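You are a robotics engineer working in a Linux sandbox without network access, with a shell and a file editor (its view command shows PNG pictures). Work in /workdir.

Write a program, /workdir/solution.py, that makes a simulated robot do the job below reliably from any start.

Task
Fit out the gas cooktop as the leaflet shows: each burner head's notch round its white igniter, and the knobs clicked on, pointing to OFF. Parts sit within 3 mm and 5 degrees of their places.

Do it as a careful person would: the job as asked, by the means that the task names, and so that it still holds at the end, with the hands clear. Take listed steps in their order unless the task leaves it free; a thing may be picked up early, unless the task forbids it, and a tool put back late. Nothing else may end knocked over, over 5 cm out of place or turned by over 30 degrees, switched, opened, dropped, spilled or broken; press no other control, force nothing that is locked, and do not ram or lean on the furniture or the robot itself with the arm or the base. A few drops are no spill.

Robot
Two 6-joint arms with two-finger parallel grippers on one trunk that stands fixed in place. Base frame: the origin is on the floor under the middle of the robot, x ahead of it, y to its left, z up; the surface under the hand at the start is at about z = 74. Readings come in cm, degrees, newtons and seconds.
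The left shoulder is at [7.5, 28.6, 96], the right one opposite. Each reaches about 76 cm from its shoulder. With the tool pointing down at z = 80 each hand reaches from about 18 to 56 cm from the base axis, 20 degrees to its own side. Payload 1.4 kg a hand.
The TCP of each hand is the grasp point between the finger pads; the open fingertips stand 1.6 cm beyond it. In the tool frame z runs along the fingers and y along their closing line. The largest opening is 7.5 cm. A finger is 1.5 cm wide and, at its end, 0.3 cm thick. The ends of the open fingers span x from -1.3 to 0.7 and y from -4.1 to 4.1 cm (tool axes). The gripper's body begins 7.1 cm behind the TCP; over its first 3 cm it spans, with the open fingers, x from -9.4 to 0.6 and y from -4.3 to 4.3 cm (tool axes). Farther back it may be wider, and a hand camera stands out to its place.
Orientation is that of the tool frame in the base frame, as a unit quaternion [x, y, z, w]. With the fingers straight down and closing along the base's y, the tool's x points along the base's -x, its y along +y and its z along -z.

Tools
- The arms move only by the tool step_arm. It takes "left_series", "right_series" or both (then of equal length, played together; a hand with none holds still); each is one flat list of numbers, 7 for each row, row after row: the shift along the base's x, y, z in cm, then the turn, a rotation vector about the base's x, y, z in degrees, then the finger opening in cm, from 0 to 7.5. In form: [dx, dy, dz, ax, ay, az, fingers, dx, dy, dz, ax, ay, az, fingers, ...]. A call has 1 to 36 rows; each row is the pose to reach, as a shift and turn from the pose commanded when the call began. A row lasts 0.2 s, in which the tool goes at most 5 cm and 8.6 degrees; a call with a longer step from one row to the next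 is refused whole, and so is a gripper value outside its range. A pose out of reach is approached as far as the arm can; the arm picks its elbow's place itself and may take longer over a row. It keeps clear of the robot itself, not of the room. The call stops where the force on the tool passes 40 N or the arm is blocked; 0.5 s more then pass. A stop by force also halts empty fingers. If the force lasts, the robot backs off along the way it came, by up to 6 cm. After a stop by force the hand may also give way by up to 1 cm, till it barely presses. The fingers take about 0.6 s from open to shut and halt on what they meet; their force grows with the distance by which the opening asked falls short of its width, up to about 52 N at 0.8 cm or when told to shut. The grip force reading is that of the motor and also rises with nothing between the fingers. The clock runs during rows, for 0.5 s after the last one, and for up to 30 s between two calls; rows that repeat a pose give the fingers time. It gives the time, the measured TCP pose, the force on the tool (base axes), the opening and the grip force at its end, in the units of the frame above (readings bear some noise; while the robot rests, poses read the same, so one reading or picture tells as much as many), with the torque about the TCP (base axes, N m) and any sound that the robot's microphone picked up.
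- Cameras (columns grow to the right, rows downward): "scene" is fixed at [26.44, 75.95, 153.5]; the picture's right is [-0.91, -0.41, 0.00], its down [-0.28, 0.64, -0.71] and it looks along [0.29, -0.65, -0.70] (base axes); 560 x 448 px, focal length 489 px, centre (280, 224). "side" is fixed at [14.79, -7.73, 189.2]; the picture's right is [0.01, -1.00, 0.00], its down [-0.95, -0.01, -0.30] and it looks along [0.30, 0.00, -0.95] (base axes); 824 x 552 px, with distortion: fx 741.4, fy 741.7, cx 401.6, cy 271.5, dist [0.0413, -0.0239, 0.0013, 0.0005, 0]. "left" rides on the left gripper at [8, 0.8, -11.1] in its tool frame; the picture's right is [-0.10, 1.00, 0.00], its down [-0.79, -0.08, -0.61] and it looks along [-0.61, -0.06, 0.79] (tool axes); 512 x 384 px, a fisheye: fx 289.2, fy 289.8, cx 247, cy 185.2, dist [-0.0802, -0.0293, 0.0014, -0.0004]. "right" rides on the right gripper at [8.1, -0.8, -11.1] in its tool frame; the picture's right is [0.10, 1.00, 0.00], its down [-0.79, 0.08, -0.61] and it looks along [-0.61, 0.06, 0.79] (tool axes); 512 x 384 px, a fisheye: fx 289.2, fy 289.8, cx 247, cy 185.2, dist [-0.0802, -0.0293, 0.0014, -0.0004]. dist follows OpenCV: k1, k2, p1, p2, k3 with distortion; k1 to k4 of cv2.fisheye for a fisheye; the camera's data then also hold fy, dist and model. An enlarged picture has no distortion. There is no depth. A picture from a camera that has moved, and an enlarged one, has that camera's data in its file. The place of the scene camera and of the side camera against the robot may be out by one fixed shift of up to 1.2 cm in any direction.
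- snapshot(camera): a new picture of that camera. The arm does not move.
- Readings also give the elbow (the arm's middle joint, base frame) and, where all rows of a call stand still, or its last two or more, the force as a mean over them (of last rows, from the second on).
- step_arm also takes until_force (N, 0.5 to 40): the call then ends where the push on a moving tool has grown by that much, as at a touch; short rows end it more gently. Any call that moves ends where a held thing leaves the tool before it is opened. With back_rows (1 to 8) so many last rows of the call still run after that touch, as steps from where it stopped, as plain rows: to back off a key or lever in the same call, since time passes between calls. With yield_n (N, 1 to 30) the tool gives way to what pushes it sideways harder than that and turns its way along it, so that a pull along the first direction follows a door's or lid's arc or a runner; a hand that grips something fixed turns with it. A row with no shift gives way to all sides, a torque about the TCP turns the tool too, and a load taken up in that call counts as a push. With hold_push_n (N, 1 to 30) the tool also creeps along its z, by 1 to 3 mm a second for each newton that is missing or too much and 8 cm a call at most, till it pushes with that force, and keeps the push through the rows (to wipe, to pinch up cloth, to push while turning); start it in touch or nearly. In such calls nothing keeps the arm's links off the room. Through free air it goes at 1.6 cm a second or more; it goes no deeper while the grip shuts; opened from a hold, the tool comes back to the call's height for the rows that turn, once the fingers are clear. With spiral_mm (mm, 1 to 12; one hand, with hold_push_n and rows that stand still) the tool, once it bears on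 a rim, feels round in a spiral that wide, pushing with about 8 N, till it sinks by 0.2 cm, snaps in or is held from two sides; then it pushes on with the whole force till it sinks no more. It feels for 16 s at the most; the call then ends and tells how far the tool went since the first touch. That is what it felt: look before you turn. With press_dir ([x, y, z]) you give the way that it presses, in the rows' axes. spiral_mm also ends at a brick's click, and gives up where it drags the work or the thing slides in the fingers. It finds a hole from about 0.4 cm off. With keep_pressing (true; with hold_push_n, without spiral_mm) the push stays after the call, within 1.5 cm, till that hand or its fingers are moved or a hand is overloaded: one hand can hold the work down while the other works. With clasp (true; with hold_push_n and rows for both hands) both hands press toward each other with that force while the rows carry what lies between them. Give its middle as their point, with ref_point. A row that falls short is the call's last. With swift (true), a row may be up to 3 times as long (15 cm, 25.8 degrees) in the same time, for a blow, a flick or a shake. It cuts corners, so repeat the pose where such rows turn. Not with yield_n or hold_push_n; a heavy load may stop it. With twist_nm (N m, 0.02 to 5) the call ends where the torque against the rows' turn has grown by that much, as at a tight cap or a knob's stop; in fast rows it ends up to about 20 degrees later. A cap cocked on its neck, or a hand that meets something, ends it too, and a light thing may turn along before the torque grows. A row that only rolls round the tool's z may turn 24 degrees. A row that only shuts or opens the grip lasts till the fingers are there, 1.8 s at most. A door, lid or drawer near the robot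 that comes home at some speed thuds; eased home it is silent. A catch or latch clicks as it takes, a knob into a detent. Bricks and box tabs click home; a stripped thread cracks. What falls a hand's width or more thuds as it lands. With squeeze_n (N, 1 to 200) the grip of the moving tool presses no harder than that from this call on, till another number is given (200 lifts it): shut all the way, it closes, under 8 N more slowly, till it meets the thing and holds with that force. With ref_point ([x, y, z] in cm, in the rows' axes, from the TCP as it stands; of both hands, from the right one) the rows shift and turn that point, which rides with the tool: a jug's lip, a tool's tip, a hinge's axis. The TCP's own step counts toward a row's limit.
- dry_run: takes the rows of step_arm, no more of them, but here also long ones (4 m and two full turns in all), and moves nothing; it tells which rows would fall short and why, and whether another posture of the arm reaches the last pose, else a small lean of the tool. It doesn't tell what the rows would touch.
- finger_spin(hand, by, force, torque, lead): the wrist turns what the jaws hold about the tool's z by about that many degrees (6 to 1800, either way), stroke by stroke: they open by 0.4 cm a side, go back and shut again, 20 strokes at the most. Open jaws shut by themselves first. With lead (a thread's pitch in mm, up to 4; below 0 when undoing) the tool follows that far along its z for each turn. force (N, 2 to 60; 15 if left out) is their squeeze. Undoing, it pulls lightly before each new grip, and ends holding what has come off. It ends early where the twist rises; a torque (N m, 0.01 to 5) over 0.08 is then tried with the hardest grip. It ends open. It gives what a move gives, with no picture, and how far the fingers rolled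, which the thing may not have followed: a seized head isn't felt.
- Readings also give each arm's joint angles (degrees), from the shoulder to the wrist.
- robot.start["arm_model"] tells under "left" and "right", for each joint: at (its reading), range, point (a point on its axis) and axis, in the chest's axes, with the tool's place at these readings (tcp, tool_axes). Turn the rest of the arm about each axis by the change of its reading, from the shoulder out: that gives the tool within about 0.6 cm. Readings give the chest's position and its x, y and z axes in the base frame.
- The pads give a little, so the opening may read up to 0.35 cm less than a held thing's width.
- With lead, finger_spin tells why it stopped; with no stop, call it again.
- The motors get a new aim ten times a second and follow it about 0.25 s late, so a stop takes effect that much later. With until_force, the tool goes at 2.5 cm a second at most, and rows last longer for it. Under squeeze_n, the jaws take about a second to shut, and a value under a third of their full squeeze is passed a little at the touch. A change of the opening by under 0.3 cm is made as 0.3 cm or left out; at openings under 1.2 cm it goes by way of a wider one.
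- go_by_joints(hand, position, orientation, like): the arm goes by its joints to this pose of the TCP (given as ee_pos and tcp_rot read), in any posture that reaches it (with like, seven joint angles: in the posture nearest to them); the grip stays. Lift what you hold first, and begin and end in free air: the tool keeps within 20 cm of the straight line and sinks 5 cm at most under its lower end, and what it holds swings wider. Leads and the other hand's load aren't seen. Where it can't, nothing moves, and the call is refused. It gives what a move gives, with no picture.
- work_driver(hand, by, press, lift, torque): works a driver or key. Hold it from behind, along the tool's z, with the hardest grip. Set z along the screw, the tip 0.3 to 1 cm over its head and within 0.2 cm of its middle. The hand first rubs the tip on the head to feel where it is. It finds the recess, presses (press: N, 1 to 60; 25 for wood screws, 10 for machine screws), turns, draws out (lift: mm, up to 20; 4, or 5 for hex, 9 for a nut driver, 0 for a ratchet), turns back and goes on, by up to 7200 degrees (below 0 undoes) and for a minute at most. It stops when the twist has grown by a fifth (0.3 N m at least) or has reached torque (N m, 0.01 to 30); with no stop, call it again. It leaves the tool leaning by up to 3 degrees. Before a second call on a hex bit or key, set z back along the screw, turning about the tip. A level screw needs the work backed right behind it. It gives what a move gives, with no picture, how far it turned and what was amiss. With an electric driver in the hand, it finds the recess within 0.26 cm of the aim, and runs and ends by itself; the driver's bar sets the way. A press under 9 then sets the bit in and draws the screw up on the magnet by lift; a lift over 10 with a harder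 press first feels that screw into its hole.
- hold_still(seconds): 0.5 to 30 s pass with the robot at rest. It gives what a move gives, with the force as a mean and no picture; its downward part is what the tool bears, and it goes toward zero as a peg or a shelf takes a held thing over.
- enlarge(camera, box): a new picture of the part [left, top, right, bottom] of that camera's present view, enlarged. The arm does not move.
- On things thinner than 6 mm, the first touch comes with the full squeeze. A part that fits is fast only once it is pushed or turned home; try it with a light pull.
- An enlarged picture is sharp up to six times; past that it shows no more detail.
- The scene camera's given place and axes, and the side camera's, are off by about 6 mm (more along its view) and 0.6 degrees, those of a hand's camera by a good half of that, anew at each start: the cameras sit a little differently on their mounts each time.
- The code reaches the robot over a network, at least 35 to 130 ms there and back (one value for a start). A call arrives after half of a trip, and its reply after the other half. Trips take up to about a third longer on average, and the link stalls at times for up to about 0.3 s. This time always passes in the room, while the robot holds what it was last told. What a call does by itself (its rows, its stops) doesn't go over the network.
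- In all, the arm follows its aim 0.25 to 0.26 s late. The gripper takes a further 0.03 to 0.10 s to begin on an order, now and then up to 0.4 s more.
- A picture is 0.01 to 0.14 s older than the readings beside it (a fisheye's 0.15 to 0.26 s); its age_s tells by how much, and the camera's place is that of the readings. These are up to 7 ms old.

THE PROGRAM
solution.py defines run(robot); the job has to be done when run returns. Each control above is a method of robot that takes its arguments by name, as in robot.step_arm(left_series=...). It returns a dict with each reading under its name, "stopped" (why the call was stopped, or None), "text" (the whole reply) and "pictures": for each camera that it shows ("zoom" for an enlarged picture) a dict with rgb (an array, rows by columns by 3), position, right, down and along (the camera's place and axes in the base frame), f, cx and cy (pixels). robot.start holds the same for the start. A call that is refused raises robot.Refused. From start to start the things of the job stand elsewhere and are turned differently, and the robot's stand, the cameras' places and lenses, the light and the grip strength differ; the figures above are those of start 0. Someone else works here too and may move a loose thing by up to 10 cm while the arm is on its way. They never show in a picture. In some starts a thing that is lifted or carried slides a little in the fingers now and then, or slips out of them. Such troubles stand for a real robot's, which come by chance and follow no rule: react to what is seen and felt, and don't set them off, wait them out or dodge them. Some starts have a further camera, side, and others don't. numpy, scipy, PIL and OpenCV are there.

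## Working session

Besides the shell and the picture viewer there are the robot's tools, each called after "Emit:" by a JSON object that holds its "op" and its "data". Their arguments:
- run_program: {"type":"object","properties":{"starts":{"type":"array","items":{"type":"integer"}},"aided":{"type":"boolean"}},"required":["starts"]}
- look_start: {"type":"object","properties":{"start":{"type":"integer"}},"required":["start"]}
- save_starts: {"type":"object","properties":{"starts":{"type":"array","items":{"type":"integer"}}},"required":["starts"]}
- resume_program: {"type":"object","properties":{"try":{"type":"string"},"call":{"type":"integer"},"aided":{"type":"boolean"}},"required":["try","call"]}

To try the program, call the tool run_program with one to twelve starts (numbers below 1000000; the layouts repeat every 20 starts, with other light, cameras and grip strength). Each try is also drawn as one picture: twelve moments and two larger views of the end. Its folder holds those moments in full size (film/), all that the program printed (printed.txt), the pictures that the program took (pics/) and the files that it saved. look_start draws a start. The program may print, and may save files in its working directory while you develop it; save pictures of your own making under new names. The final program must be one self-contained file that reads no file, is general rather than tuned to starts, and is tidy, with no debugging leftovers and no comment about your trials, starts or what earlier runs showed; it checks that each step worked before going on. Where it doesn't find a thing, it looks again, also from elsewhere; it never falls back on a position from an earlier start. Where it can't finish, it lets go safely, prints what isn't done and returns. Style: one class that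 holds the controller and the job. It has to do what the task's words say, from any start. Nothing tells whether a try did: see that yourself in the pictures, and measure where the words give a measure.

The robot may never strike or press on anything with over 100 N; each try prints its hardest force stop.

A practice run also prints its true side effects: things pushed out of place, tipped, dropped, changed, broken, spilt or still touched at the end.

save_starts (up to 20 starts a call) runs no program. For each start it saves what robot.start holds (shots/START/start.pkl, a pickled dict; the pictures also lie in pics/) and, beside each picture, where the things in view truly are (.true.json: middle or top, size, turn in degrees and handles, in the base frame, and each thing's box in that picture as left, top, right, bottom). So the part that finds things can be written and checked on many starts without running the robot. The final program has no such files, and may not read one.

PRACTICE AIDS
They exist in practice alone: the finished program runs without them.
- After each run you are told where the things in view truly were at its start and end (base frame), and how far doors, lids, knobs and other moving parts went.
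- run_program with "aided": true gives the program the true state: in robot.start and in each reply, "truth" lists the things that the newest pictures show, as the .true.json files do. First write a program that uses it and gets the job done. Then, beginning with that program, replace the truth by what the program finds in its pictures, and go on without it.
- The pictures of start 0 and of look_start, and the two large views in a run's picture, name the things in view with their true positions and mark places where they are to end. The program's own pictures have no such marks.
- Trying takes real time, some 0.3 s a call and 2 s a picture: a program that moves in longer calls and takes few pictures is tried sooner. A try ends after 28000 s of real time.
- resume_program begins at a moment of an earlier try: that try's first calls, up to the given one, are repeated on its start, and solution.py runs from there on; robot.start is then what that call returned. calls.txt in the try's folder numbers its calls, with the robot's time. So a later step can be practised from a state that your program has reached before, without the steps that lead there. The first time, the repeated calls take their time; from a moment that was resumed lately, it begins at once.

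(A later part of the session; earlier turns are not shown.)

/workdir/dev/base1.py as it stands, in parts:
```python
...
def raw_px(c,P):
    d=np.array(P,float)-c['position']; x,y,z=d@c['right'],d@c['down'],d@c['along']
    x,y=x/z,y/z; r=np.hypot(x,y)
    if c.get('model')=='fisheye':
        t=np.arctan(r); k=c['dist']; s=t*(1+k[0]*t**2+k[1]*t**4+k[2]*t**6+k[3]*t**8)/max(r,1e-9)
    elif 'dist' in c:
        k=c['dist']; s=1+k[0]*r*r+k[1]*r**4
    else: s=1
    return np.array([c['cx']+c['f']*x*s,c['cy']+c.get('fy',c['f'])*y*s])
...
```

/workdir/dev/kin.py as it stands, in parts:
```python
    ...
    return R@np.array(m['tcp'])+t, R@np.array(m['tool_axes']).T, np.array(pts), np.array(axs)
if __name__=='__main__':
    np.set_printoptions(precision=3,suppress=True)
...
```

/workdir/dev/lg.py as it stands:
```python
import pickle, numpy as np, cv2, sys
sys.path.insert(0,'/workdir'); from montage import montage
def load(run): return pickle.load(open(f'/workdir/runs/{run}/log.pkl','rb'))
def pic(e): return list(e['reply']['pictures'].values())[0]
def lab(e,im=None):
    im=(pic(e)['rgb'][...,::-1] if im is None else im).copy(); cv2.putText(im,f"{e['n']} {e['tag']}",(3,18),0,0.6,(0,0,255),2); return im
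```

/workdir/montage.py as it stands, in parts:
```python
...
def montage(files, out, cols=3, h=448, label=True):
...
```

```bash
cd /workdir; mkdir -p src; cat > src/a_head.py <<'EOF'
"""Fit out a gas cooktop: burner heads, flame rings, caps, grates and knobs, in the leaflet's order.

Parts and cooktop are located by fitting their edges in camera pictures. The hand camera measures
the hand against the work before every grasp and the held part against its seat before every
placement, so that neither the arms' nor the cameras' calibration has to be trusted.
Lengths are in cm, poses are 4 x 4 matrices, and angles are in degrees unless stated.
"""
import itertools
from types import SimpleNamespace

import cv2
import numpy as np
from scipy.spatial.transform import Rotation

EOF
cat > src/b_geom.py <<'EOF'

# ---------------------------------------------------------------------------------------------
# Rigid motions
# ---------------------------------------------------------------------------------------------

UP = np.array([0.0, 0.0, 1.0])


def pose(position=(0, 0, 0), rotation=None):
    result = np.eye(4)
    result[:3, 3] = position
    if rotation is not None:
        result[:3, :3] = rotation
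    return result


def turn(vector):
    """Rotation matrix of a rotation vector in degrees."""
    return cv2.Rodrigues(np.radians(np.asarray(vector, float)))[0]


def turn_of(rotation):
    return Rotation.from_matrix(rotation).as_rotvec(degrees=True)


def level_pose(position, yaw=0.0):
    return pose(position, turn(UP * yaw))


def inverse(frame):
    return pose(-frame[:3, :3].T @ frame[:3, 3], frame[:3, :3].T)


def apply(frame, points):
    return np.asarray(points, float) @ frame[:3, :3].T + frame[:3, 3]


def shifted(frame, shift):
    return pose(frame[:3, 3] + shift, frame[:3, :3])


def norm(vectors):
    return np.sqrt(np.sum(np.square(vectors), axis=-1))


def wrap(angle, period=360.0):
    return (angle + period / 2) % period - period / 2


def yaw_of(frame):
    return np.degrees(np.arctan2(frame[1, 0] - frame[0, 1], frame[0, 0] + frame[1, 1]))


def lean_of(frame):
    return np.degrees(np.arccos(np.clip(frame[2, 2], -1, 1)))


def swing(start, end):
    """The shortest rotation that takes one unit vector to another."""
    axis = np.cross(start, end)
    return turn(axis / max(norm(axis), 1e-9) * np.degrees(np.arctan2(norm(axis), start @ end)))

EOF
cat > src/c_shape.py <<'EOF'

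# ---------------------------------------------------------------------------------------------
# Shapes and the edges that they show
# ---------------------------------------------------------------------------------------------

def make_shape(lathes=(), solids=(), lines=(), notch=None):
    """Build a shape.

    lathes: (x, y, profile) with a profile of (radius, z) corners, turned about a vertical axis.
    solids: convex bodies as (normals, offsets); they only hide edges.
    lines: straight edges as pairs of points.
    notch: (root radius, half width) of a slot cut into the lathes on their -x side.
    """
    circles, cones = [], []
    for x, y, profile in lathes:
        circles += [(x, y, r, z) for r, z in profile if r > 0]
        cones += [(x, y, *a, *b) for a, b in zip(profile, profile[1:])]
    shape = SimpleNamespace(circles=np.array(circles, float).reshape(-1, 4),
                            cones=np.array(cones, float).reshape(-1, 6), solids=list(solids),
                            lines=np.array(lines, float).reshape(-1, 2, 3), notch=notch)
    x, y, r, z = shape.circles.T
    corners = np.vstack([np.c_[x - r, y - r, z], np.c_[x + r, y + r, z], *shape.lines])
    if len(corners):
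        shape.middle = (corners.min(0) + corners.max(0)) / 2
        shape.size = corners.max(0) - corners.min(0)
    return shape


def box_solid(low, high):
    return np.vstack([np.eye(3), -np.eye(3)]), np.r_[high, -np.asarray(low, float)]


def box_edges(low, high):
    corners = np.array(list(itertools.product(*zip(low, high))))
    return [(a, b) for a, b in itertools.combinations(corners, 2) if np.sum(a != b) == 1]


def polygon_edges(corners):
    return list(zip(corners, corners[1:] + corners[:1]))


def in_notch(shape, x, y):
    root, half_width = shape.notch
    return (x < 0.01 - root) & (np.abs(y) < half_width + 0.01)


def hidden(shape, points, eye, slack=0.03):
    """Tell for each point whether the shape lies between it and the eye (in the shape's frame)."""
    rays = eye - points
    length = norm(rays)[:, None]
    rays = rays / length
    result = np.zeros(len(points), bool)
    with np.errstate(divide="ignore", invalid="ignore"):
        if len(shape.cones):
            cx, cy, r0, z0, r1, z1 = shape.cones.T
            px, py, pz = points[:, :1] - cx, points[:, 1:2] - cy, points[:, 2:] - z0
            dx, dy, dz = rays[:, :1], rays[:, 1:2], rays[:, 2:]
            flat = z0 == z1
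            slope = np.where(flat, 0, (r1 - r0) / (z1 - z0))
            radius, growth = r0 + slope * pz, slope * dz
            a = dx * dx + dy * dy - growth * growth
            b = px * dx + py * dy - radius * growth
            root = np.sqrt(b * b - a * (px * px + py * py - radius * radius))
            for sign in (-1, 1):
                way = np.where(flat, -pz / dz, (sign * root - b) / a)
                x, y = px + way * dx, py + way * dy
                share = np.where(flat, (np.hypot(x, y) - r0) / (r1 - r0),
                                 (pz + way * dz) / (z1 - z0))
                hit = (way > slack) & (way < length) & (share >= 0) & (share <= 1)
                if shape.notch:
                    hit &= ~in_notch(shape, x, y)
                result |= hit.any(1)
        for normals, offsets in shape.solids:
            rate = rays @ normals.T + 1e-12
            way = (offsets - points @ normals.T) / rate
            enter = np.where(rate < 0, way, 0).max(1)
            leave = np.where(rate > 0, way, length).min(1)
            result |= leave > np.maximum(enter, 0) + slack
    return result


def cone_outlines(cones, eye):
    """The straight lines along which the eye sees the cones' sides turn away."""
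    cx, cy, r0, z0, r1, z1 = cones[np.abs(cones[:, 3] - cones[:, 5]) > 0.1].T
    cosine = (r0 + (r1 - r0) / (z1 - z0) * (eye[2] - z0)) / np.hypot(eye[0] - cx, eye[1] - cy)
    lines = []
    for sign in (-1, 1):
        angle = np.arctan2(eye[1] - cy, eye[0] - cx) + sign * np.arccos(np.clip(cosine, -1, 1))
        ends = [np.c_[cx + r * np.cos(angle), cy + r * np.sin(angle), z]
                for r, z in ((r0, z0), (r1, z1))]
        lines.append(np.stack(ends, 1)[np.abs(cosine) < 1])
    return np.concatenate(lines)


def spread(lengths, spacing, least):
    """Evenly spaced samples on several curves: each one's curve and its share of that curve."""
    counts = np.maximum(least, np.round(lengths / spacing)).astype(int)
    index = np.repeat(np.arange(len(counts)), counts)
    return index, (np.arange(len(index)) - (np.cumsum(counts) - counts)[index] + 0.5) / counts[index]


def edge_samples(shape, eye, pixel, spacing):
    """Points and tangents on all edges, about `spacing` pixels apart; a pixel spans `pixel` rad."""
    x, y, r, z = shape.circles.T
    index, share = spread(2 * np.pi * r / norm(np.c_[x, y, z] - eye), spacing * pixel, 10)
    cos, sin = np.cos(2 * np.pi * share), np.sin(2 * np.pi * share)
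    points = np.c_[x[index] + r[index] * cos, y[index] + r[index] * sin, z[index]]
    tangents = np.c_[-sin, cos, 0 * cos]
    lines = np.concatenate([cone_outlines(shape.cones, eye), shape.lines])
    along = lines[:, 1] - lines[:, 0]
    sight = lines.mean(1) - eye
    index, share = spread(norm(np.cross(along, sight)) / norm(sight) ** 2, spacing * pixel, 0)
    turned = len(points) + np.searchsorted(index, len(lines) - len(shape.lines))
    points = np.vstack([points, lines[index, 0] + along[index] * share[:, None]])
    tangents = np.vstack([tangents, along[index] / norm(along[index])[:, None]])
    keep = np.ones(len(points), bool)
    if shape.notch:
        keep[:turned] = ~in_notch(shape, points[:turned, 0], points[:turned, 1])
    return points[keep], tangents[keep]

EOF
cat > src/d_vision.py <<'EOF'

# ---------------------------------------------------------------------------------------------
# Fitting shapes to pictures
# ---------------------------------------------------------------------------------------------

def camera_frame(picture):
    axes = np.column_stack([picture["right"], picture["down"], picture["along"]])
    return pose(picture["position"], Rotation.from_matrix(axes).as_matrix())


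def make_view(picture, frame):
    """Prepare an undistorted picture, taken from `frame`, for fitting."""
    rgb = np.asarray(picture["rgb"])
    view = SimpleNamespace(rgb=rgb, frame=frame, f=picture["f"], size=np.array(rgb.shape[1::-1]),
                           centre=np.array([picture["cx"], picture["cy"]]) - 0.5, screens=[],
                           tone=np.log(rgb.astype(np.float32) + 25), gradients={})
    return view


def gradients(view, shrink=1):
    """Colour gradients of a reduced picture, in units of the weakest edge worth trusting."""
    if shrink not in view.gradients:
        tone = view.tone
        if shrink > 1:
            width, height = view.size // shrink
            tone = cv2.resize(tone[:height * shrink, :width * shrink], (int(width), int(height)),
                              interpolation=cv2.INTER_AREA)
        tone = cv2.GaussianBlur(tone, (0, 0), 0.8)
        gx, gy = (cv2.Sobel(tone, cv2.CV_32F, *order, scale=1 / 8) for order in ((1, 0), (0, 1)))
        grain = np.percentile(np.sqrt((gx * gx + gy * gy).sum(2))[::3, ::3], 40)
        floor = np.float32(max(0.02, 3.5 * grain))
        view.gradients[shrink] = gx / floor, gy / floor
    return view.gradients[shrink]


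def project(view, points):
    local = apply(inverse(view.frame), points)
    return local[..., :2] / np.maximum(local[..., 2:], 1e-3) * view.f + view.centre


def sight_lines(view, pixels):
    flat = (np.asarray(pixels, float) - view.centre) / view.f
    rays = np.concatenate([flat, np.ones_like(flat[..., :1])], -1) @ view.frame[:3, :3].T
    return rays / norm(rays)[..., None]


def screened(view, points):
    """Tell for each point whether one of the view's screens, (shape, pose) pairs, hides it."""
    result = np.zeros(len(points), bool)
    for shape, frame in view.screens:
        back = inverse(frame)
        result |= hidden(shape, apply(back, points), apply(back, view.frame[:3, 3]))
    return result


def visible_edges(view, shape, frame, spacing=5.0, border=3):
    """Points and tangents (in the shape's frame) of the edges that the view should show."""
    eye = apply(inverse(frame), view.frame[:3, 3])
    points, tangents = edge_samples(shape, eye, 1 / view.f, spacing)
    placed = apply(frame, points)
    pixels = project(view, placed)
    keep = np.all((pixels > border) & (pixels < view.size - 1 - border), 1)
    keep &= (placed - view.frame[:3, 3]) @ view.frame[:3, 2] > 3
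    keep[keep] = ~hidden(shape, points[keep], eye)
    keep[keep] = ~screened(view, placed[keep])
    return points[keep], tangents[keep]


def edge_pixels(view, frame, points, tangents):
    """Picture positions and unit normals of edge samples."""
    pixels = project(view, apply(frame, points))
    along = project(view, apply(frame, points + 0.01 * tangents)) - pixels
    return pixels, along[:, ::-1] * [1, -1] / np.maximum(norm(along), 1e-9)[:, None]


def edge_strength(view, pixels, normals, offsets):
    """Strength of rightly oriented edges at the given offsets along each normal."""
    grid = (pixels[:, None] + normals[:, None] * offsets[:, None]).astype(np.float32)
    gx, gy = (cv2.remap(part, grid, None, cv2.INTER_LINEAR) for part in gradients(view))
    nx, ny = normals[:, None, :1], normals[:, None, 1:]
    return norm(gx * nx + gy * ny) - 1.2 * norm(gy * nx - gx * ny)


def nearest_edges(view, pixels, normals, reach):
    """Offset along each normal to the likeliest edge, and how clear that edge is (0 to 1)."""
    span = int(np.ceil(2.5 * reach)) + 1
    offsets = np.arange(-span, span + 1.0)
    strength = edge_strength(view, pixels, normals, offsets)
    before, here, after = strength[:, :-2], strength[:, 1:-1], strength[:, 2:]
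    clarity = np.where((here >= before) & (here > after) & (here > 0.3), here / (here + 1), 0)
    pick = np.arange(len(pixels)), np.argmax(
        clarity * np.exp(-0.5 * (offsets[1:-1] / reach) ** 2), 1)
    bend = np.minimum(before[pick] + after[pick] - 2 * here[pick], -1e-6)
    fraction = np.clip(0.5 * (before[pick] - after[pick]) / bend, -0.5, 0.5)
    return offsets[1:-1][pick[1]] + fraction, clarity[pick]


def edge_support(view, shape, frame, spacing=5.0):
    """For each edge sample that should show, how well the picture bears it out (0 to 1)."""
    points, tangents = visible_edges(view, shape, frame, spacing)
    if len(points) == 0:
        return np.zeros(0)
    offset, clarity = nearest_edges(view, *edge_pixels(view, frame, points, tangents), 1.0)
    return np.minimum(1.5 * clarity, 1) * np.exp(-0.5 * (offset / 0.9) ** 2)


def refine(views, shape, start, prior, doubt, reaches=(4, 2.5, 1.5, 1.0)):
    """Fit a shape's pose to the edges of one or more views.

    The fit begins at `start` and is held near `prior` by `doubt`: the expected errors along
    (cm) and about (degrees) the shape's own axes.
    """
    stiffness = 1 / np.r_[doubt[:3], np.radians(doubt[3:])] ** 2
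    frame, normal_matrix = start, np.diag(stiffness)
    for reach in reaches:
        samples = [(view, *visible_edges(view, shape, frame)) for view in views]
        samples = [sample for sample in samples if len(sample[1])]
        for _ in range(3):
            away = inverse(prior) @ frame
            normal_matrix = np.diag(stiffness)
            pull = -stiffness * np.r_[away[:3, 3], np.radians(turn_of(away[:3, :3]))]
            for view, points, tangents in samples:
                pixels, normals = edge_pixels(view, frame, points, tangents)
                offset, clarity = nearest_edges(view, pixels, normals, reach)
                to_camera = inverse(view.frame) @ frame
                local = apply(to_camera, points)
                slope = np.c_[normals, -np.sum(normals * local[:, :2], 1) / local[:, 2]]
                slope = slope * view.f / local[:, 2:] @ to_camera[:3, :3]
                jacobian = np.c_[slope, np.cross(points, slope)]
                weight = (clarity / (1 + (offset / (0.6 * reach)) ** 2) / reach) ** 2
                normal_matrix += jacobian.T @ (jacobian * weight[:, None])
                pull += jacobian.T @ (weight * offset)
            step = np.linalg.solve(normal_matrix, pull)
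            frame = frame @ pose(step[:3], turn(np.degrees(step[3:])))
    support = np.concatenate([edge_support(view, shape, frame) for view in views])
    error = np.sqrt(np.diag(np.linalg.inv(normal_matrix)))
    return SimpleNamespace(pose=frame, score=support.sum() / max(len(support), 25),
                           count=support.sum(), error=np.r_[error[:3], np.degrees(error[3:])])


def orientation_field(view, shrink):
    """Edge directions as doubled-angle vectors whose length saturates with the contrast."""
    key = ("field", shrink)
    if key not in view.gradients:
        gx, gy = gradients(view, shrink)
        xx, yy, xy = (gx * gx).sum(2), (gy * gy).sum(2), (gx * gy).sum(2)
        view.gradients[key] = np.dstack([xx - yy, 2 * xy]) / (xx + yy + 3)[..., None]
    return view.gradients[key]


def slide_match(view, shape, frame, reach, shrink, peaks=1):
    """Slide the shape's outline over the picture by up to `reach` pixels.

    Returns the best places as (score, pose), each pose being turned about the camera.
    """
    points, tangents = visible_edges(view, shape, frame, 2.5 * shrink, -reach / 2)
    if len(points) < 12:
        return []
    pixels, normals = edge_pixels(view, frame, points, tangents)
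    span = int(reach / shrink) + 1
    field = orientation_field(view, shrink)
    pad = 2 * span + 2
    field = cv2.copyMakeBorder(field, pad, pad, pad, pad, cv2.BORDER_CONSTANT)
    cells = np.round((pixels + 0.5) / shrink - 0.5).astype(int) + pad
    low, high = cells.min(0), cells.max(0) + 1
    template = np.zeros((*(high - low)[::-1], 2), np.float32)
    doubled = np.c_[normals[:, 0] ** 2 - normals[:, 1] ** 2, 2 * normals.prod(1)]
    template[cells[:, 1] - low[1], cells[:, 0] - low[0]] = doubled
    window = field[low[1] - span:high[1] + span, low[0] - span:high[0] + span]
    scores = cv2.matchTemplate(window, template, cv2.TM_CCORR) / np.sum(template ** 2)
    middle = pixels.mean(0)
    found = []
    for _ in range(peaks):
        _, score, _, place = cv2.minMaxLoc(scores)
        cv2.circle(scores, place, 4, -1.0, -1)
        rotation = swing(*sight_lines(view, [middle, middle + (np.array(place) - span) * shrink]))
        eye = view.frame[:3, 3]
        found.append((score, pose(eye - rotation @ eye, rotation) @ frame))
    return found

EOF
cat > dev/models_cal.py <<'EOF'
# parametrised shapes for calibration
D0=dict(hR=2.8,hsp=0.9,hspc=0.1,hz1=1.0,hz2=2.0,hc=0.04,hb=1.9,hbc=0.15,hz3=2.5,hnr=2.3,hnw=0.42,
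 rR=2.7,rr=1.95,rh=1.3,rc=0.06,rci=0.12,rcib=0.12,
 cR=2.85,cp=1.85,cpc=0.12,cz1=0.5,cz2=1.4,cc=0.2,dS=0.6,
 kR=1.8,kz1=1.3,kc1=0.1,kr=1.7,kz2=2.4,kc2=0.2,kp0=0.3,kp1=1.6,kpw=0.12,kpz=0.02,
 gh=7.4,gb=0.4,gz1=0.9,gz2=1.7,gz3=5.0,gz4=5.8,gt=1.8,gf=0.35,gfc=0.1,gpw=0.4,
 by=10,bR=4.0,bs=2.0,bh=1.2,bi=0.95,bc=0.2,ix=2.7,ir=0.25,ih=2.2,uR=0.95,ur=0.5,uh=0.4,uc=0.15,sx=12.5,sy=4.5,sr=0.4,sh=1.7,sf=0.22,px0=15,px1=9,py=20,t0=10.2,t1=9.5,tw=0.4,dz=0.03)
def shapes(d):
    d=SimpleNamespace(**d); S={}
    for size,k in (('large',0),('small',d.dS)):
        R=d.hR-k; b=d.hb-k; root=d.hnr-k; w=d.hnw; rim=-np.sqrt(R*R-w*w)
        lines=[]
        for z in (d.hz1,d.hz2):
            c=[(rim,w,z),(-root,w,z),(-root,-w,z),(rim,-w,z)]
            lines+=list(zip(c,c[1:]))
        lines+=[((x,y,d.hz1),(x,y,d.hz2)) for x in (rim,-root) for y in (w,-w)]
        S[size+' burner head']=make_shape([(0,0,[(0,0),(d.hsp-d.hspc,0),(d.hsp,d.hspc),(d.hsp,d.hz1),(R,d.hz1),(R,d.hz2),(b,d.hz2),(b,d.hz3-d.hbc),(b-d.hbc,d.hz3),(0,d.hz3)])],lines=lines,notch=(root,w))
        R=d.rR-k; r=d.rr-k
        S[size+' flame ring']=make_shape([(0,0,[(r,d.rcib),(r+d.rcib,0),(R,0),(R,d.rh-d.rc),(R-d.rc,d.rh),(r+d.rci,d.rh),(r,d.rh-d.rci),(r,d.rcib)][:])])
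        R=d.cR-k; r=d.cp-k
        S[size+' burner cap']=make_shape([(0,0,[(0,0),(r-d.cpc,0),(r,d.cpc),(r,d.cz1),(R,d.cz1),(R,d.cz2-d.cc),(R-d.cc,d.cz2),(0,d.cz2)])])
    z=d.kz2+d.kpz
    S['control knob']=make_shape([(0,0,[(0,0),(d.kR,0),(d.kR,d.kz1),(d.kr,d.kz1+d.kc1),(d.kr,d.kz2-d.kc2),(d.kr-d.kc2,d.kz2),(0,d.kz2)])],lines=polygon_edges([(d.kp0,d.kpw,z),(d.kp1,d.kpw,z),(d.kp1,-d.kpw,z),(d.kp0,-d.kpw,z)]))
    boxes=[];h=d.gh;b=d.gb;w=d.gpw
    for q in range(4):
        Q=np.round(turn(UP*90*q))
        for lo,hi in (((h-b,-h-b,d.gz1),(h+b,h+b,d.gz2)),((h-b,-w,d.gz2),(h+b,w,d.gz4)),((d.gt,-w,d.gz3),(h+b,w,d.gz4))):
            a,c=Q@lo,Q@hi; boxes.append((np.minimum(a,c),np.maximum(a,c)))
    S['burner grate']=make_shape([(x,y,[(0,0),(d.gf-d.gfc,0),(d.gf,d.gfc),(d.gf,d.gz1)]) for x in(h,-h) for y in(h,-h)],[box_solid(*b) for b in boxes],[e for b in boxes for e in box_edges(*b)])
    L=[];lines=polygon_edges([(-d.px0,d.py,0),(d.px1,d.py,0),(d.px1,-d.py,0),(-d.px0,-d.py,0)])
    for s,k in((1,0),(-1,d.dS)):
        y=s*d.by
        L.append((0,y,[(d.bR-k,d.dz),(d.bs-k,d.dz),(d.bs-k,d.bh),(d.bi+d.bc,d.bh),(d.bi,d.bh-d.bc),(d.bi,d.dz)]))
        L.append((k-d.ix,y,[(d.ir,d.dz),(d.ir,d.ih),(0,d.ih)]))
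        L+=[(a,y+c,[(d.uR,0),(d.uR,d.uh),(d.ur+d.uc,d.uh),(d.ur,d.uh-d.uc),(d.ur,0)]) for a in(h,-h) for c in (h,-h)]
        y=s*d.sy
        L.append((-d.sx,y,[(d.sr,0),(d.sr,d.sh),(0,d.sh)]))
        lines+=polygon_edges([(-d.t0,y+d.tw,0),(-d.t1,y,0),(-d.t0,y-d.tw,0)])
    S['cooktop']=make_shape(L,lines=lines)
    return S
def draw(view,shape,frame,im=None,col=(0,0,255),z=1):
    if im is None: im=cv2.resize(view.rgb[...,::-1],None,fx=z,fy=z,interpolation=cv2.INTER_CUBIC)
    p,t=visible_edges(view,shape,frame,4)
    for u in project(view,apply(frame,p)):
        x,y=np.round((u+0.5)*z-0.5).astype(int); im[y:y+1+(z>1),x:x+1+(z>1)]=col
    return im
def search(view,shape,T,doubt,reach,yaws=(0,),scales=(1,),shrink=3):
    c=[]
    eye=view.frame[:3,3]
    for y in yaws:
        for s in scales:
            F=T@level_pose((0,0,0),y); F=shifted(F,(F[:3,3]-eye)*(s-1))
            c+=slide_match(view,shape,F,reach,shrink)
    c.sort(key=lambda x:-x[0])
    fs=[refine([view],shape,F,F,np.array(doubt,float)) for _,F in c[:3]]
    return max(fs,key=lambda f:f.score) if fs else None
EOF
cat > dev/cal1.py <<'EOF'
import sys; sys.path.insert(0,'/workdir/dev')
from lg import *
for f in ('src/a_head','src/b_geom','src/c_shape','src/d_vision','dev/models_cal'): exec(open(f'/workdir/{f}.py').read())
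import time
np.set_printoptions(precision=2,suppress=True)
S=shapes(D0)
st,log=load('004_start0')
out=[]
for e in log:
    if e['tag']=='hpart' and e['n'] not in(132,134):
        t=e['thing']; p=pic(e); v=make_view(p,camera_frame(p))
        T=level_pose([*t['centre'][:2],74],t['yaw'])
        t0=time.time()
        f=search(v,S[t['name']],T,[1,1,1,4,4,2],100,scales=np.arange(.92,1.09,.02))
        d=inverse(T)@f.pose
        print(e['n'],t['name'],'%.2f'%f.score,f.pose[:3,3]-T[:3,3],turn_of(f.pose[:3,:3]@T[:3,:3].T),f.error,'%.2f'%(time.time()-t0))
        out.append(lab(e,draw(v,S[t['name']],f.pose))[60:450])
montage([out[i] for i in(0,1,2,3,5,7,10,12,14,16,17,19)],'/workdir/tmp/m1.png',3,390)
EOF
python3 dev/cal1.py
```

```text
52 large burner head 0.37 [-0.37  0.31 -0.05] [0.77 1.44 0.45] [0.01 0.01 0.02 0.19 0.19 1.04] 0.18
54 large burner head 0.38 [-0.38  0.11 -0.14] [1.24 0.89 0.36] [0.02 0.01 0.01 0.1  0.09 0.97] 0.16
56 large burner head 0.48 [ 0.03  0.22 -0.45] [1.66 0.38 0.31] [0.01 0.03 0.01 0.13 0.09 1.9 ] 0.14
59 small burner head 0.31 [ 0.23  0.01 -0.19] [-1.02 -2.38  0.29] [0.03 0.01 0.03 0.32 0.25 1.85] 0.14
61 small burner head 0.43 [-0.32 -0.05  0.25] [ 0.42 -0.76 -0.36] [0.02 0.01 0.01 0.11 0.1  2.  ] 0.14
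63 small burner head 0.51 [ 0.2  -0.23 -0.16] [ 0.27 -1.24  0.01] [0.03 0.01 0.   0.08 0.1  2.  ] 0.15
66 control knob 0.65 [-0.39  0.25 -0.02] [1.16 0.42 0.37] [0.01 0.01 0.01 0.12 0.13 1.69] 0.13
68 control knob 0.68 [-0.36 -0.02 -0.02] [1.5  0.5  0.05] [0.   0.01 0.01 0.07 0.07 1.81] 0.13
70 control knob 0.66 [-0.11  0.28 -0.29] [ 1.9  -0.31  0.23] [0.01 0.01 0.   0.07 0.07 1.7 ] 0.13
73 control knob 0.71 [-0.56  0.56 -0.02] [1.34 0.77 1.16] [0.01 0.   0.01 0.09 0.08 1.16] 0.16
75 control knob 0.71 [-0.51  0.12 -0.1 ] [1.59 1.07 0.92] [0.01 0.01 0.01 0.07 0.07 1.33] 0.16
77 control knob 0.68 [-0.36  0.51 -0.38] [2.32 0.44 1.12] [0.01 0.   0.   0.06 0.06 1.97] 0.16
116 large flame ring 0.50 [-0.66 -0.24  0.5 ] [-0.52  1.22 -0.72] [0.01 0.01 0.01 0.1  0.11 2.  ] 0.20
118 large flame ring 0.55 [-0.6  -0.41  0.06] [-0.12  0.93 -0.59] [0.01 0.01 0.01 0.06 0.06 2.  ] 0.19
120 large flame ring 0.65 [-0.73  0.06 -0.1 ] [-0.46  0.81 -0.92] [0.   0.02 0.   0.04 0.05 2.  ] 0.17
123 large burner cap 0.75 [-0.7  -0.17  0.35] [-0.54  1.44 -0.43] [0.01 0.01 0.01 0.11 0.12 2.  ] 0.16
125 large burner cap 0.78 [-0.71 -0.45 -0.08] [ 0.    1.6  -0.64] [0.   0.01 0.01 0.06 0.06 2.  ] 0.15
127 large burner cap 0.63 [-0.8  -0.15 -0.16] [-0.49  0.97 -1.39] [0.02 0.01 0.   0.05 0.05 2.  ] 0.15
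130 small flame ring 0.41 [-0.48 -0.58  0.57] [-1.45 -0.35 -0.53] [0.01 0.01 0.02 0.11 0.16 2.  ] 0.18
137 small burner cap 0.76 [-0.63 -0.27  0.37] [-0.59  1.24 -0.37] [0.   0.01 0.01 0.12 0.13 2.  ] 0.14
139 small burner cap 0.78 [-0.49 -0.62 -0.02] [-0.12  1.32 -0.78] [0.01 0.01 0.01 0.07 0.07 2.  ] 0.15
141 small burner cap 0.64 [-0.73 -0.3  -0.15] [-0.35  0.9  -1.46] [0.01 0.02 0.   0.05 0.05 2.  ] 0.11
```

View /workdir/tmp/m1.png

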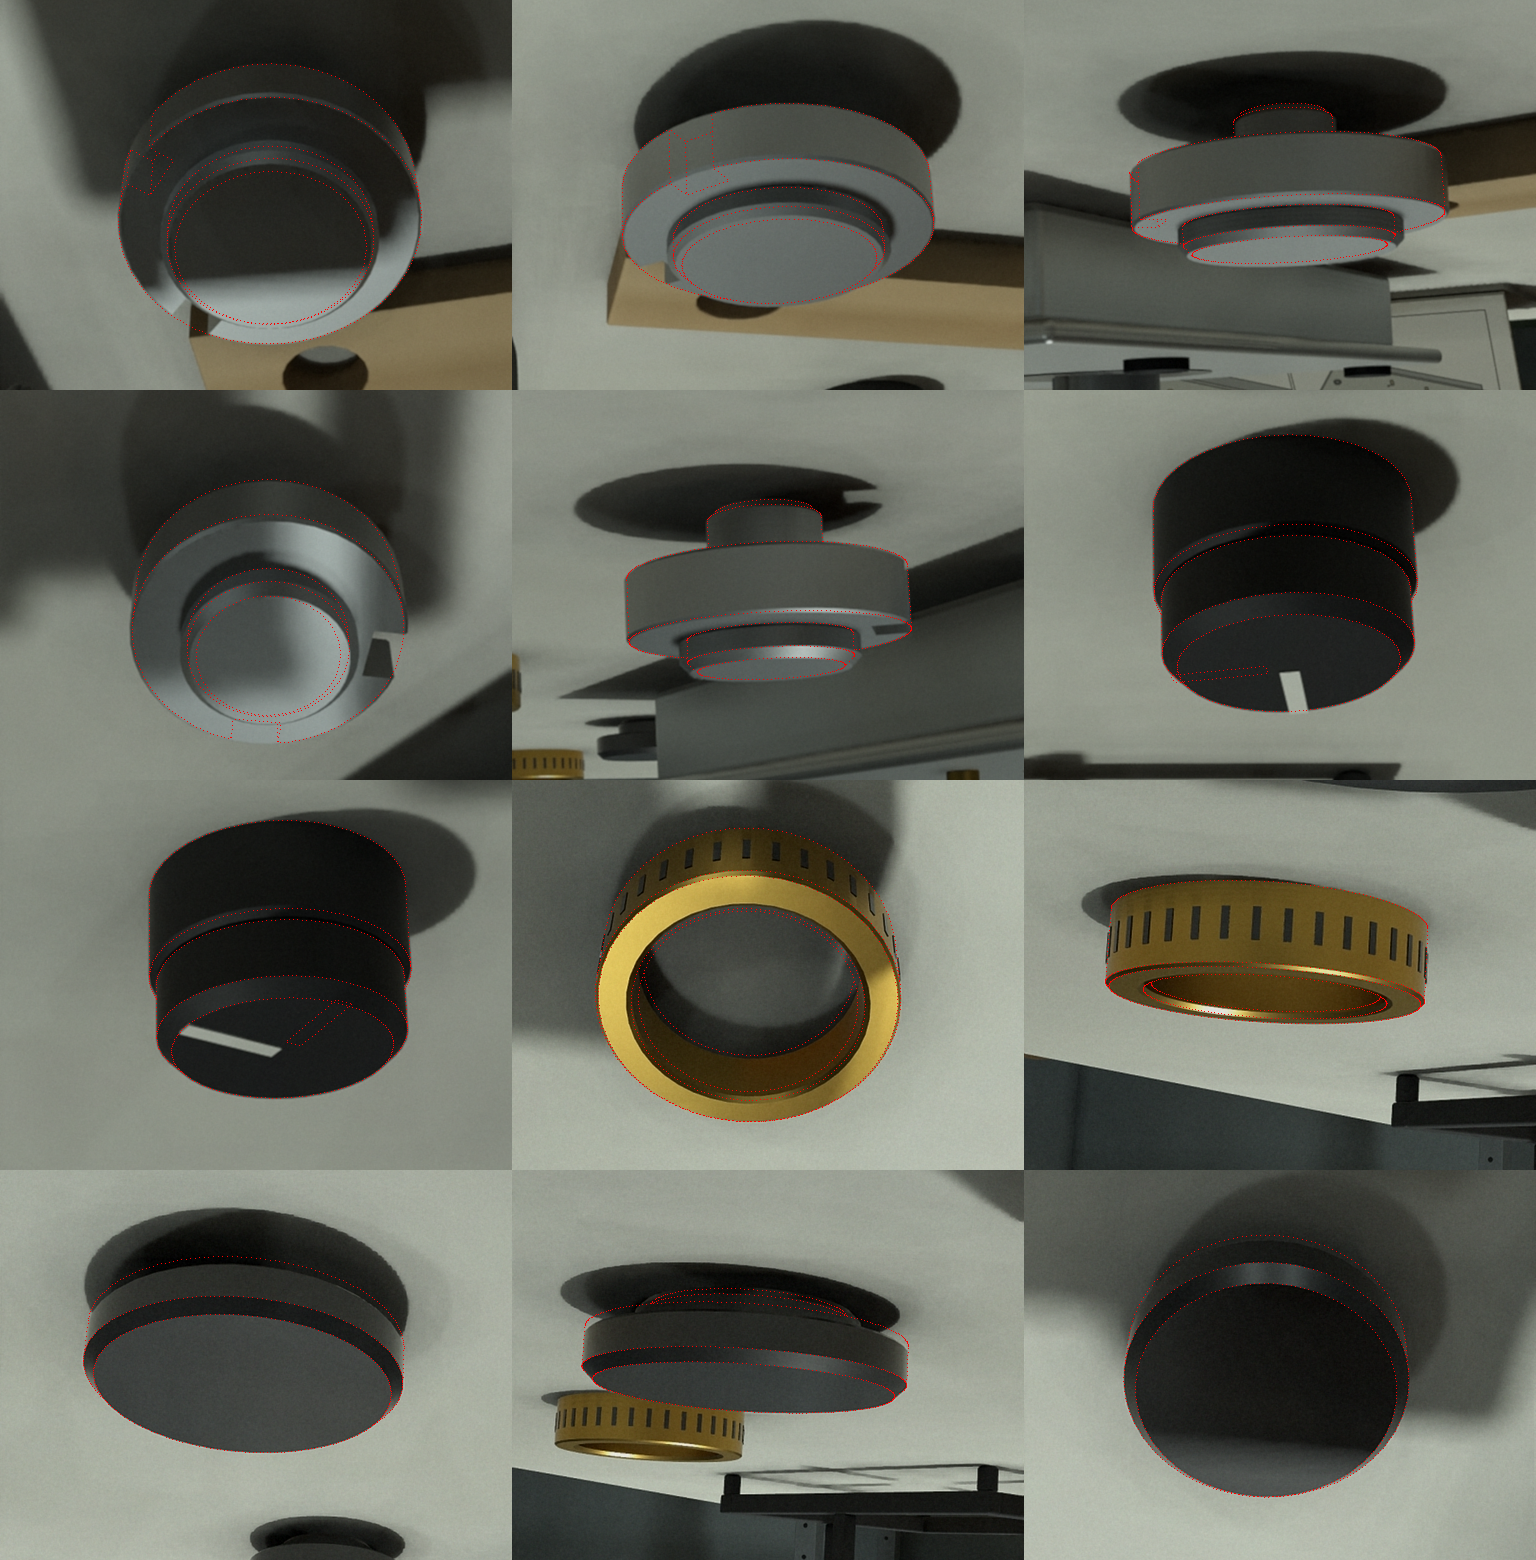

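```bash
cd /workdir; cat > dev/cal2.py <<'EOF'
import sys; sys.path.insert(0,'/workdir/dev')
from lg import *
for f in ('src/a_head','src/b_geom','src/c_shape','src/d_vision','dev/models_cal'): exec(open(f'/workdir/{f}.py').read())
import time
np.set_printoptions(precision=2,suppress=True)
def bundle(items,D,names,reaches):
    for reach in reaches:
        S=shapes(D); Sd={k:shapes({**D,k:D[k]+1e-5}) for k in names}
        K=len(names); H=np.eye(K)*1/0.1**2; g=np.zeros(K)
        for it in items:
            v=it['v']; sh=S[it['name']]
            f=refine([v],sh,it['T'],it['T'],it['doubt'],(reach,)); it['T']=T=f.pose; it['score']=f.score
            eye=apply(inverse(T),v.frame[:3,3])
            allp,allt=edge_samples(sh,eye,1/v.f,5.0)
            p,t=visible_edges(v,sh,T)
            idx={tuple(x):i for i,x in enumerate(allp)}; sel=np.array([idx[tuple(x)] for x in p])
            px,n=edge_pixels(v,T,p,t); off,cl=nearest_edges(v,px,n,reach)
            tc=inverse(v.frame)@T; loc=apply(tc,p)
            sl=np.c_[n,-np.sum(n*loc[:,:2],1)/loc[:,2]]*v.f/loc[:,2:]@tc[:3,:3]
            Jp=np.c_[sl,np.cross(p,sl)]
            Jd=np.zeros((len(p),K))
            for j,k in enumerate(names):
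                q,_=edge_samples(Sd[k][it['name']],eye,1/v.f,5.0)
                if len(q)==len(allp):
                    dd=(q-allp)[sel]/1e-5
                    if np.abs(dd).max()<50: Jd[:,j]=np.sum(dd*sl,1)
            w=(cl/(1+(off/(0.6*reach))**2)/reach)**2
            A=Jp.T@(Jp*w[:,None])+np.diag(1/np.r_[it['doubt'][:3],np.radians(it['doubt'][3:])]**2); B=Jp.T@(Jd*w[:,None])
            H+=Jd.T@(Jd*w[:,None])-B.T@np.linalg.solve(A,B); g+=Jd.T@(w*off)-B.T@np.linalg.solve(A,Jp.T@(w*off))
        step=np.linalg.solve(H,g)
        for k,s in zip(names,step): D[k]+=s
    e=np.sqrt(np.diag(np.linalg.inv(H)))
    print(' '.join(f'{k}={D[k]:.3f}({x:.3f})' for k,x in zip(names,e)))
    print('scores',np.array([it['score'] for it in items]))
if __name__=='__main__':
    D=dict(D0,hb=2.0,rr=2.05,cz1=0.6,cp=2.0,kz1=1.25,kc1=0.15)
    S=shapes(D); items=[]
    for run in ('004_start0','004_start11','004_start7'):
      st,log=load(run)
      for e in log:
        if e['tag'] in('hpart','part') and e['n'] not in(132,134) and 'grate' not in e['thing']['name']:
            t=e['thing']; p=pic(e); v=make_view(p,camera_frame(p))
            T=level_pose([*t['centre'][:2],74],t['yaw']+90)
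            f=search(v,S[t['name']],T,[1,1,1,4,4,2],100,scales=np.arange(.92,1.09,.02) if e['tag']=='hpart' else (1,))
            if f.score>0.3: items.append(dict(v=v,name=t['name'],T=f.pose,doubt=np.array([1,1,1,4,4,4.]),e=e))
    bundle(items,D,'hsp hspc hz1 hb hbc hz3 hnr hnw rr rh rc rci rcib cp cpc cz1 cc kz1 kc1 kr kz2 kc2 kp0 kp1 kpw'.split(),(5,5,4,4,3,3,2,2,1.5,1.5,1,1))
    S=shapes(D)
    out=[lab(it['e'],draw(it['v'],S[it['name']],it['T']))[60:450] for it in items if it['e']['tag']=='hpart']
    montage([out[i] for i in(0,3,4,5,10,12,14,17,18)],'/workdir/tmp/m1.png',3,390)
EOF
time python3 dev/cal2.py
```

```text
hsp=0.918(0.004) hspc=0.106(0.004) hz1=0.983(0.002) hb=2.020(0.001) hbc=0.153(0.001) hz3=2.490(0.002) hnr=2.225(0.005) hnw=0.448(0.004) rr=2.067(0.001) rh=1.302(0.002) rc=0.052(0.001) rci=0.100(0.001) rcib=0.092(0.003) cp=2.011(0.005) cpc=0.146(0.004) cz1=0.641(0.002) cc=0.200(0.001) kz1=1.251(0.002) kc1=0.149(0.002) kr=1.700(0.001) kz2=2.406(0.002) kc2=0.202(0.001) kp0=0.091(0.006) kp1=1.520(0.006) kpw=0.147(0.002)
scores [0.84 0.84 0.88 0.83 0.83 0.58 0.91 0.9  0.81 0.87 0.95 0.8  0.82 0.96
 0.89 0.86 0.75 0.77 0.75 0.7  0.69 0.71 0.74 0.85 0.83 0.82 0.82 0.85
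 0.88 0.87 0.91 0.83 0.92 0.86 0.87 0.84 0.91 0.87 0.81 0.83 0.85 0.77
 0.85 0.86 0.81 0.85 0.75 0.55 0.88 0.82 0.91 0.82 0.79 0.78 0.91 0.96
 0.81 0.89 0.88 0.75 0.76 0.83 0.8  0.52 0.71 0.8  0.74 0.88 0.57]
real	0m22.296s
user	0m21.158s
sys	0m1.301s
```

View /workdir/tmp/m1.png

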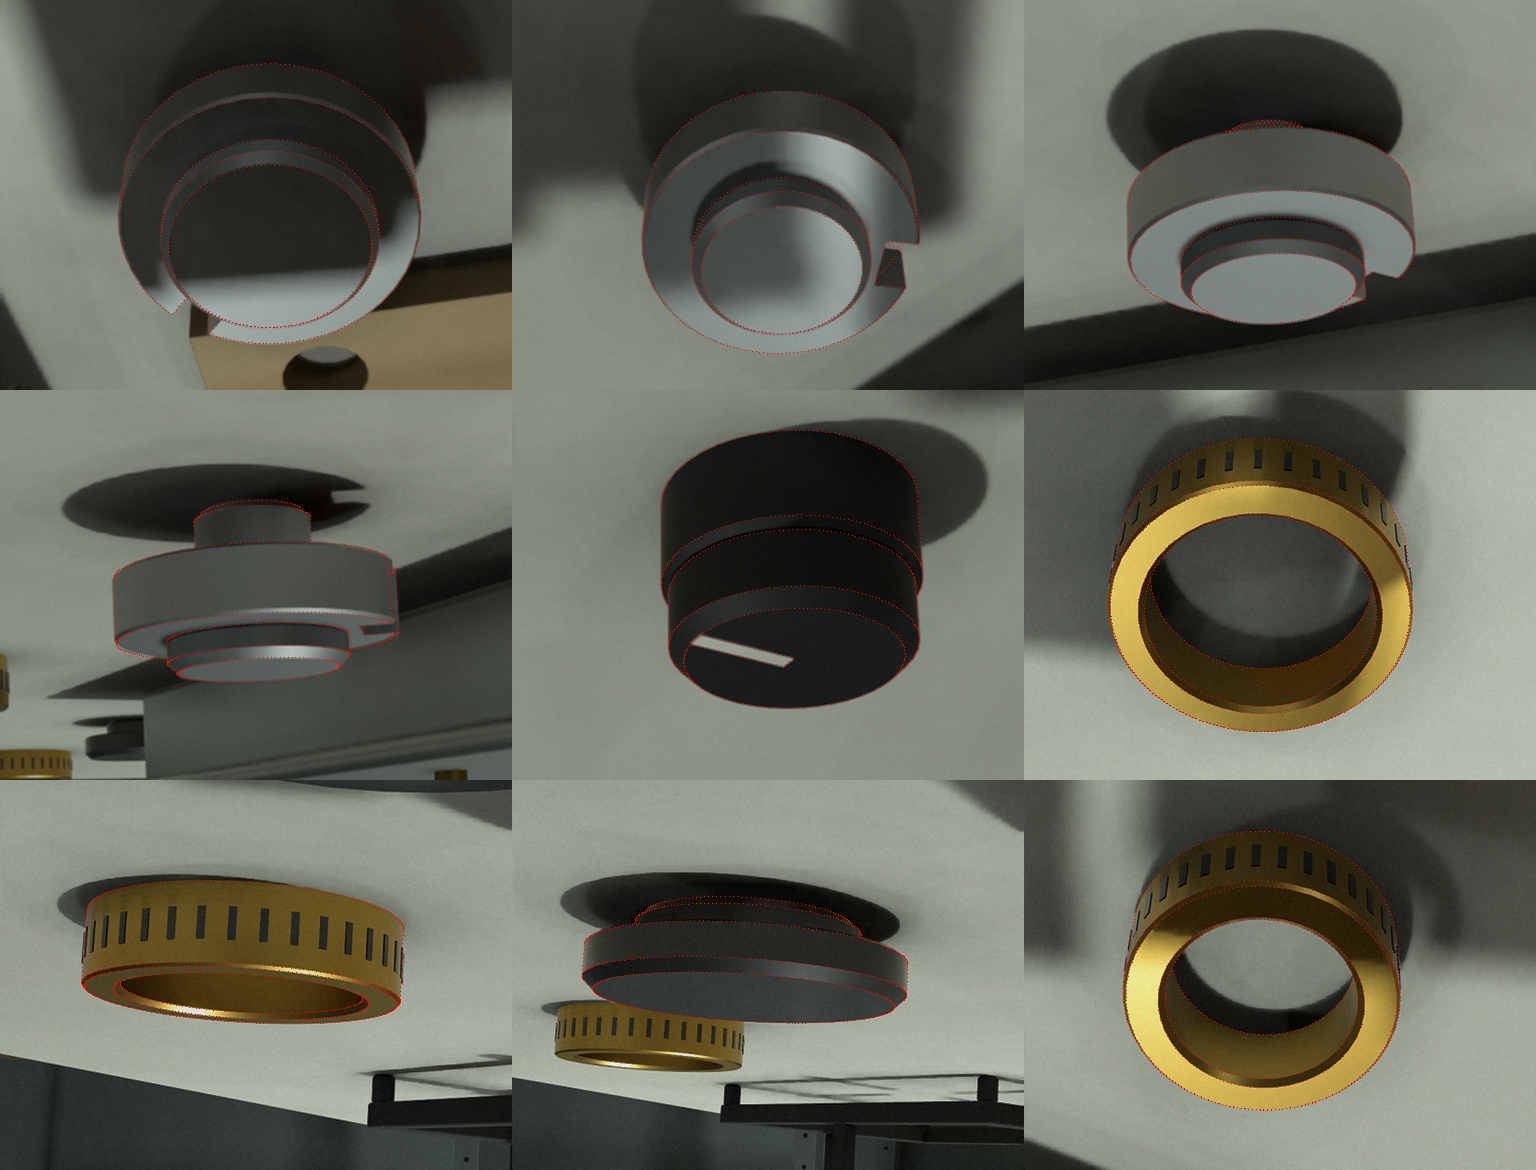

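```bash
cd /workdir; python3 - <<'EOF'
import re
s=open('dev/models_cal.py').read()
s=s.replace("R=d.hR-k; b=d.hb-k; root=d.hnr-k; w=d.hnw; rim=-np.sqrt(R*R-w*w)","R=d.hR-k; b=d.hb-k; root=(d.hnr if k==0 else d.hnrS); w=(d.hnw if k==0 else d.hnwS); u=(d.hnu if k==0 else d.hnuS); rim=-np.sqrt(R*R-w*w)")
s=s.replace("c=[(rim,w,z),(-root,w,z),(-root,-w,z),(rim,-w,z)]","c=[(rim,w,z),(-root,u,z),(-root,-u,z),(rim,-w,z)]")
s=s.replace("for x in (rim,-root) for y in (w,-w)]","for x,y in ((rim,w),(rim,-w),(-root,u),(-root,-u))]")
s=s.replace("(d.hsp,d.hz1),(R,d.hz1),(R,d.hz2),(b,d.hz2)","(d.hsp,d.hz1),(R,d.hz1),(R,d.hz2-d.hc),(R-d.hc,d.hz2),(b,d.hz2)")
s=s.replace("def shapes(d):","D0.update(hsp=.92,hz1=1.0,hb=2.02,hnr=2.22,hnrS=1.62,hnw=.47,hnwS=.47,hnu=.4,hnuS=.4,rr=2.07,rc=.05,rci=.1,rcib=.1,cp=2.02,cpc=.15,cz1=.64,kz1=1.25,kc1=.15,kp0=.1,kp1=1.5,kpw=.15)\ndef shapes(d):")
open('dev/models_cal.py','w').write(s)
EOF
cat > dev/cal3.py <<'EOF'
exec(open('/workdir/dev/cal2.py').read().split("if __name__")[0])
D=dict(D0); S=shapes(D); items=[]; gi=[]; hi=[]
for run in ('004_start0','004_start11','004_start7'):
    st,log=load(run)
    top={}
    for e in log:
        if e['tag']=='topall':
            p=pic(e); v=make_view(p,camera_frame(p))
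            f=search(v,S['cooktop'],level_pose([61,-2,77]),[1,1,1,1,1,2],160,yaws=np.arange(-10,11,1.5),shrink=3)
            print(run,e['cam'],f.pose[:3,3],turn_of(f.pose[:3,:3]),f.score); top[e['cam']]=f.pose
    for e in log:
        if e['tag'] in('top','topall','htop','htopw'):
            p=pic(e); v=make_view(p,camera_frame(p))
            T=top.get(e['cam'],top['side'])
            hand=e['cam'] in('left','right')
            f=search(v,S['cooktop'],T,[1,1,1,2,2,2],90 if hand else 20,yaws=(-2,-1,0,1,2) if hand else (0,),scales=np.arange(.92,1.09,.02) if hand else (1,))
            if f.score>0.25: items.append(dict(v=v,name='cooktop',T=f.pose,doubt=np.array([1,1,1,3,3,3.]),e=e))
            else: print('miss',e['n'],f.score)
        if e['tag']=='hgrate' or (e['tag']=='part' and 'grate' in e['thing']['name']):
            t=e.get('thing') or [t for t in st['truth'] if t['centre']==list(e['P'])][0]
            p=pic(e); v=make_view(p,camera_frame(p))
            f=search(v,S['burner grate'],level_pose([*t['centre'][:2],74],t['yaw']),[1,1,1,2,2,2],90,yaws=(-2,0,2),scales=(.98,1,1.02))
            if f and f.score>0.25: gi.append(dict(v=v,name='burner grate',T=f.pose,doubt=np.array([1,1,1,3,3,3.]),e=e))
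        if e['tag'] in('hpart','part') and 'head' in e['thing']['name']:
            t=e['thing']; p=pic(e); v=make_view(p,camera_frame(p))
            f=search(v,S[t['name']],level_pose([*t['centre'][:2],74],t['yaw']+90),[1,1,1,4,4,2],100,scales=np.arange(.92,1.09,.02) if e['tag']=='hpart' else (1,))
            hi.append(dict(v=v,name=t['name'],T=f.pose,doubt=np.array([1,1,1,4,4,4.]),e=e))
bundle(hi,D,'hsp hspc hz1 hc hb hbc hz3 hnr hnw hnu hnrS hnwS hnuS dS'.split(),(4,3,3,2,2,1.5,1.5,1,1))
bundle(gi,D,'gb gz1 gz2 gz3 gz4 gt gf gfc gpw'.split(),(5,4,4,3,3,2,2,1.5,1.5,1,1))
bundle(items,D,'by bR bs bh bi bc ix ir ih uR ur uh uc sx sy sr sh px0 px1 py t0 t1 tw dz'.split(),(5,5,4,4,3,3,2,2,1.5,1.5,1,1))
S=shapes(D)
out=[lab(it['e'],draw(it['v'],S[it['name']],it['T'])) for it in items+gi if it['e']['n'] in (80,89,92,95,96,101)]
montage(out,'/workdir/tmp/m1.png',3,512)
EOF
time python3 dev/cal3.py
```

```text
004_start0 scene [63.78 -1.99 76.69] [-0.23 -1.01 -0.3 ] 0.6998158019597279
004_start0 side [63.04 -1.77 77.81] [ 0.27 -0.17 -0.55] 0.830103335798028
004_start11 scene [56.27 -2.26 77.29] [-0.33  0.76  0.15] 0.6569501011404761
004_start11 side [58.12 -1.38 78.11] [ 0.3   0.05 -0.5 ] 0.7082541255582967
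004_start7 scene [56.87 -2.37 77.49] [0.35 0.59 0.04] 0.6789122357094711
004_start7 side [57.73 -2.4  77.26] [ 0.61  1.31 -0.07] 0.7909756174319797
hsp=0.909(0.004) hspc=0.137(0.004) hz1=1.037(0.002) hc=0.053(0.001) hb=1.999(0.001) hbc=0.152(0.001) hz3=2.498(0.001) hnr=2.207(0.008) hnw=0.440(0.010) hnu=0.450(0.012) hnrS=1.609(0.006) hnwS=0.451(0.008) hnuS=0.444(0.010) dS=0.597(0.003)
scores [0.8  0.79 0.81 0.79 0.78 0.81 0.8  0.75 0.81 0.8  0.81 0.78 0.75 0.82
 0.8  0.83 0.79 0.74]
gb=0.370(0.001) gz1=1.002(0.034) gz2=1.806(0.034) gz3=4.813(0.034) gz4=5.683(0.034) gt=1.837(0.005) gf=0.384(0.005) gfc=0.051(0.037) gpw=0.317(0.001)
scores [0.85 0.73 0.8  0.85 0.55 0.82 0.44 0.84 0.58 0.79 0.83 0.86 0.75 0.61]
by=10.001(0.001) bR=4.000(0.001) bs=1.965(0.001) bh=1.096(0.002) bi=0.970(0.001) bc=0.203(0.001) ix=2.599(0.002) ir=0.246(0.001) ih=1.902(0.004) uR=0.945(0.001) ur=0.551(0.001) uh=0.366(0.002) uc=0.186(0.001) sx=12.359(0.004) sy=4.500(0.003) sr=0.357(0.002) sh=1.380(0.006) px0=15.093(0.003) px1=9.054(0.002) py=19.938(0.002) t0=10.221(0.005) t1=9.449(0.013) tw=0.423(0.008) dz=0.025(0.002)
scores [0.76 0.78 0.82 0.8  0.85 0.85 0.81 0.82 0.81 0.82 0.85 0.85 0.89 0.79
 0.84 0.74 0.77 0.65 0.65 0.51 0.57 0.61 0.77 0.75 0.75 0.63 0.65 0.55
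 0.71 0.66 0.84 0.81 0.82 0.66 0.65 0.63 0.81 0.76 0.55 0.56 0.62 0.35
 0.58 0.83 0.79 0.86 0.6  0.78 0.8  0.84 0.8  0.75 0.82 0.8  0.73 0.78
 0.86 0.85 0.8  0.87 0.88 0.83 0.76 0.9  0.91 0.83 0.92 0.91 0.84 0.82]
real	1m22.157s
user	1m19.929s
sys	0m2.090s
```

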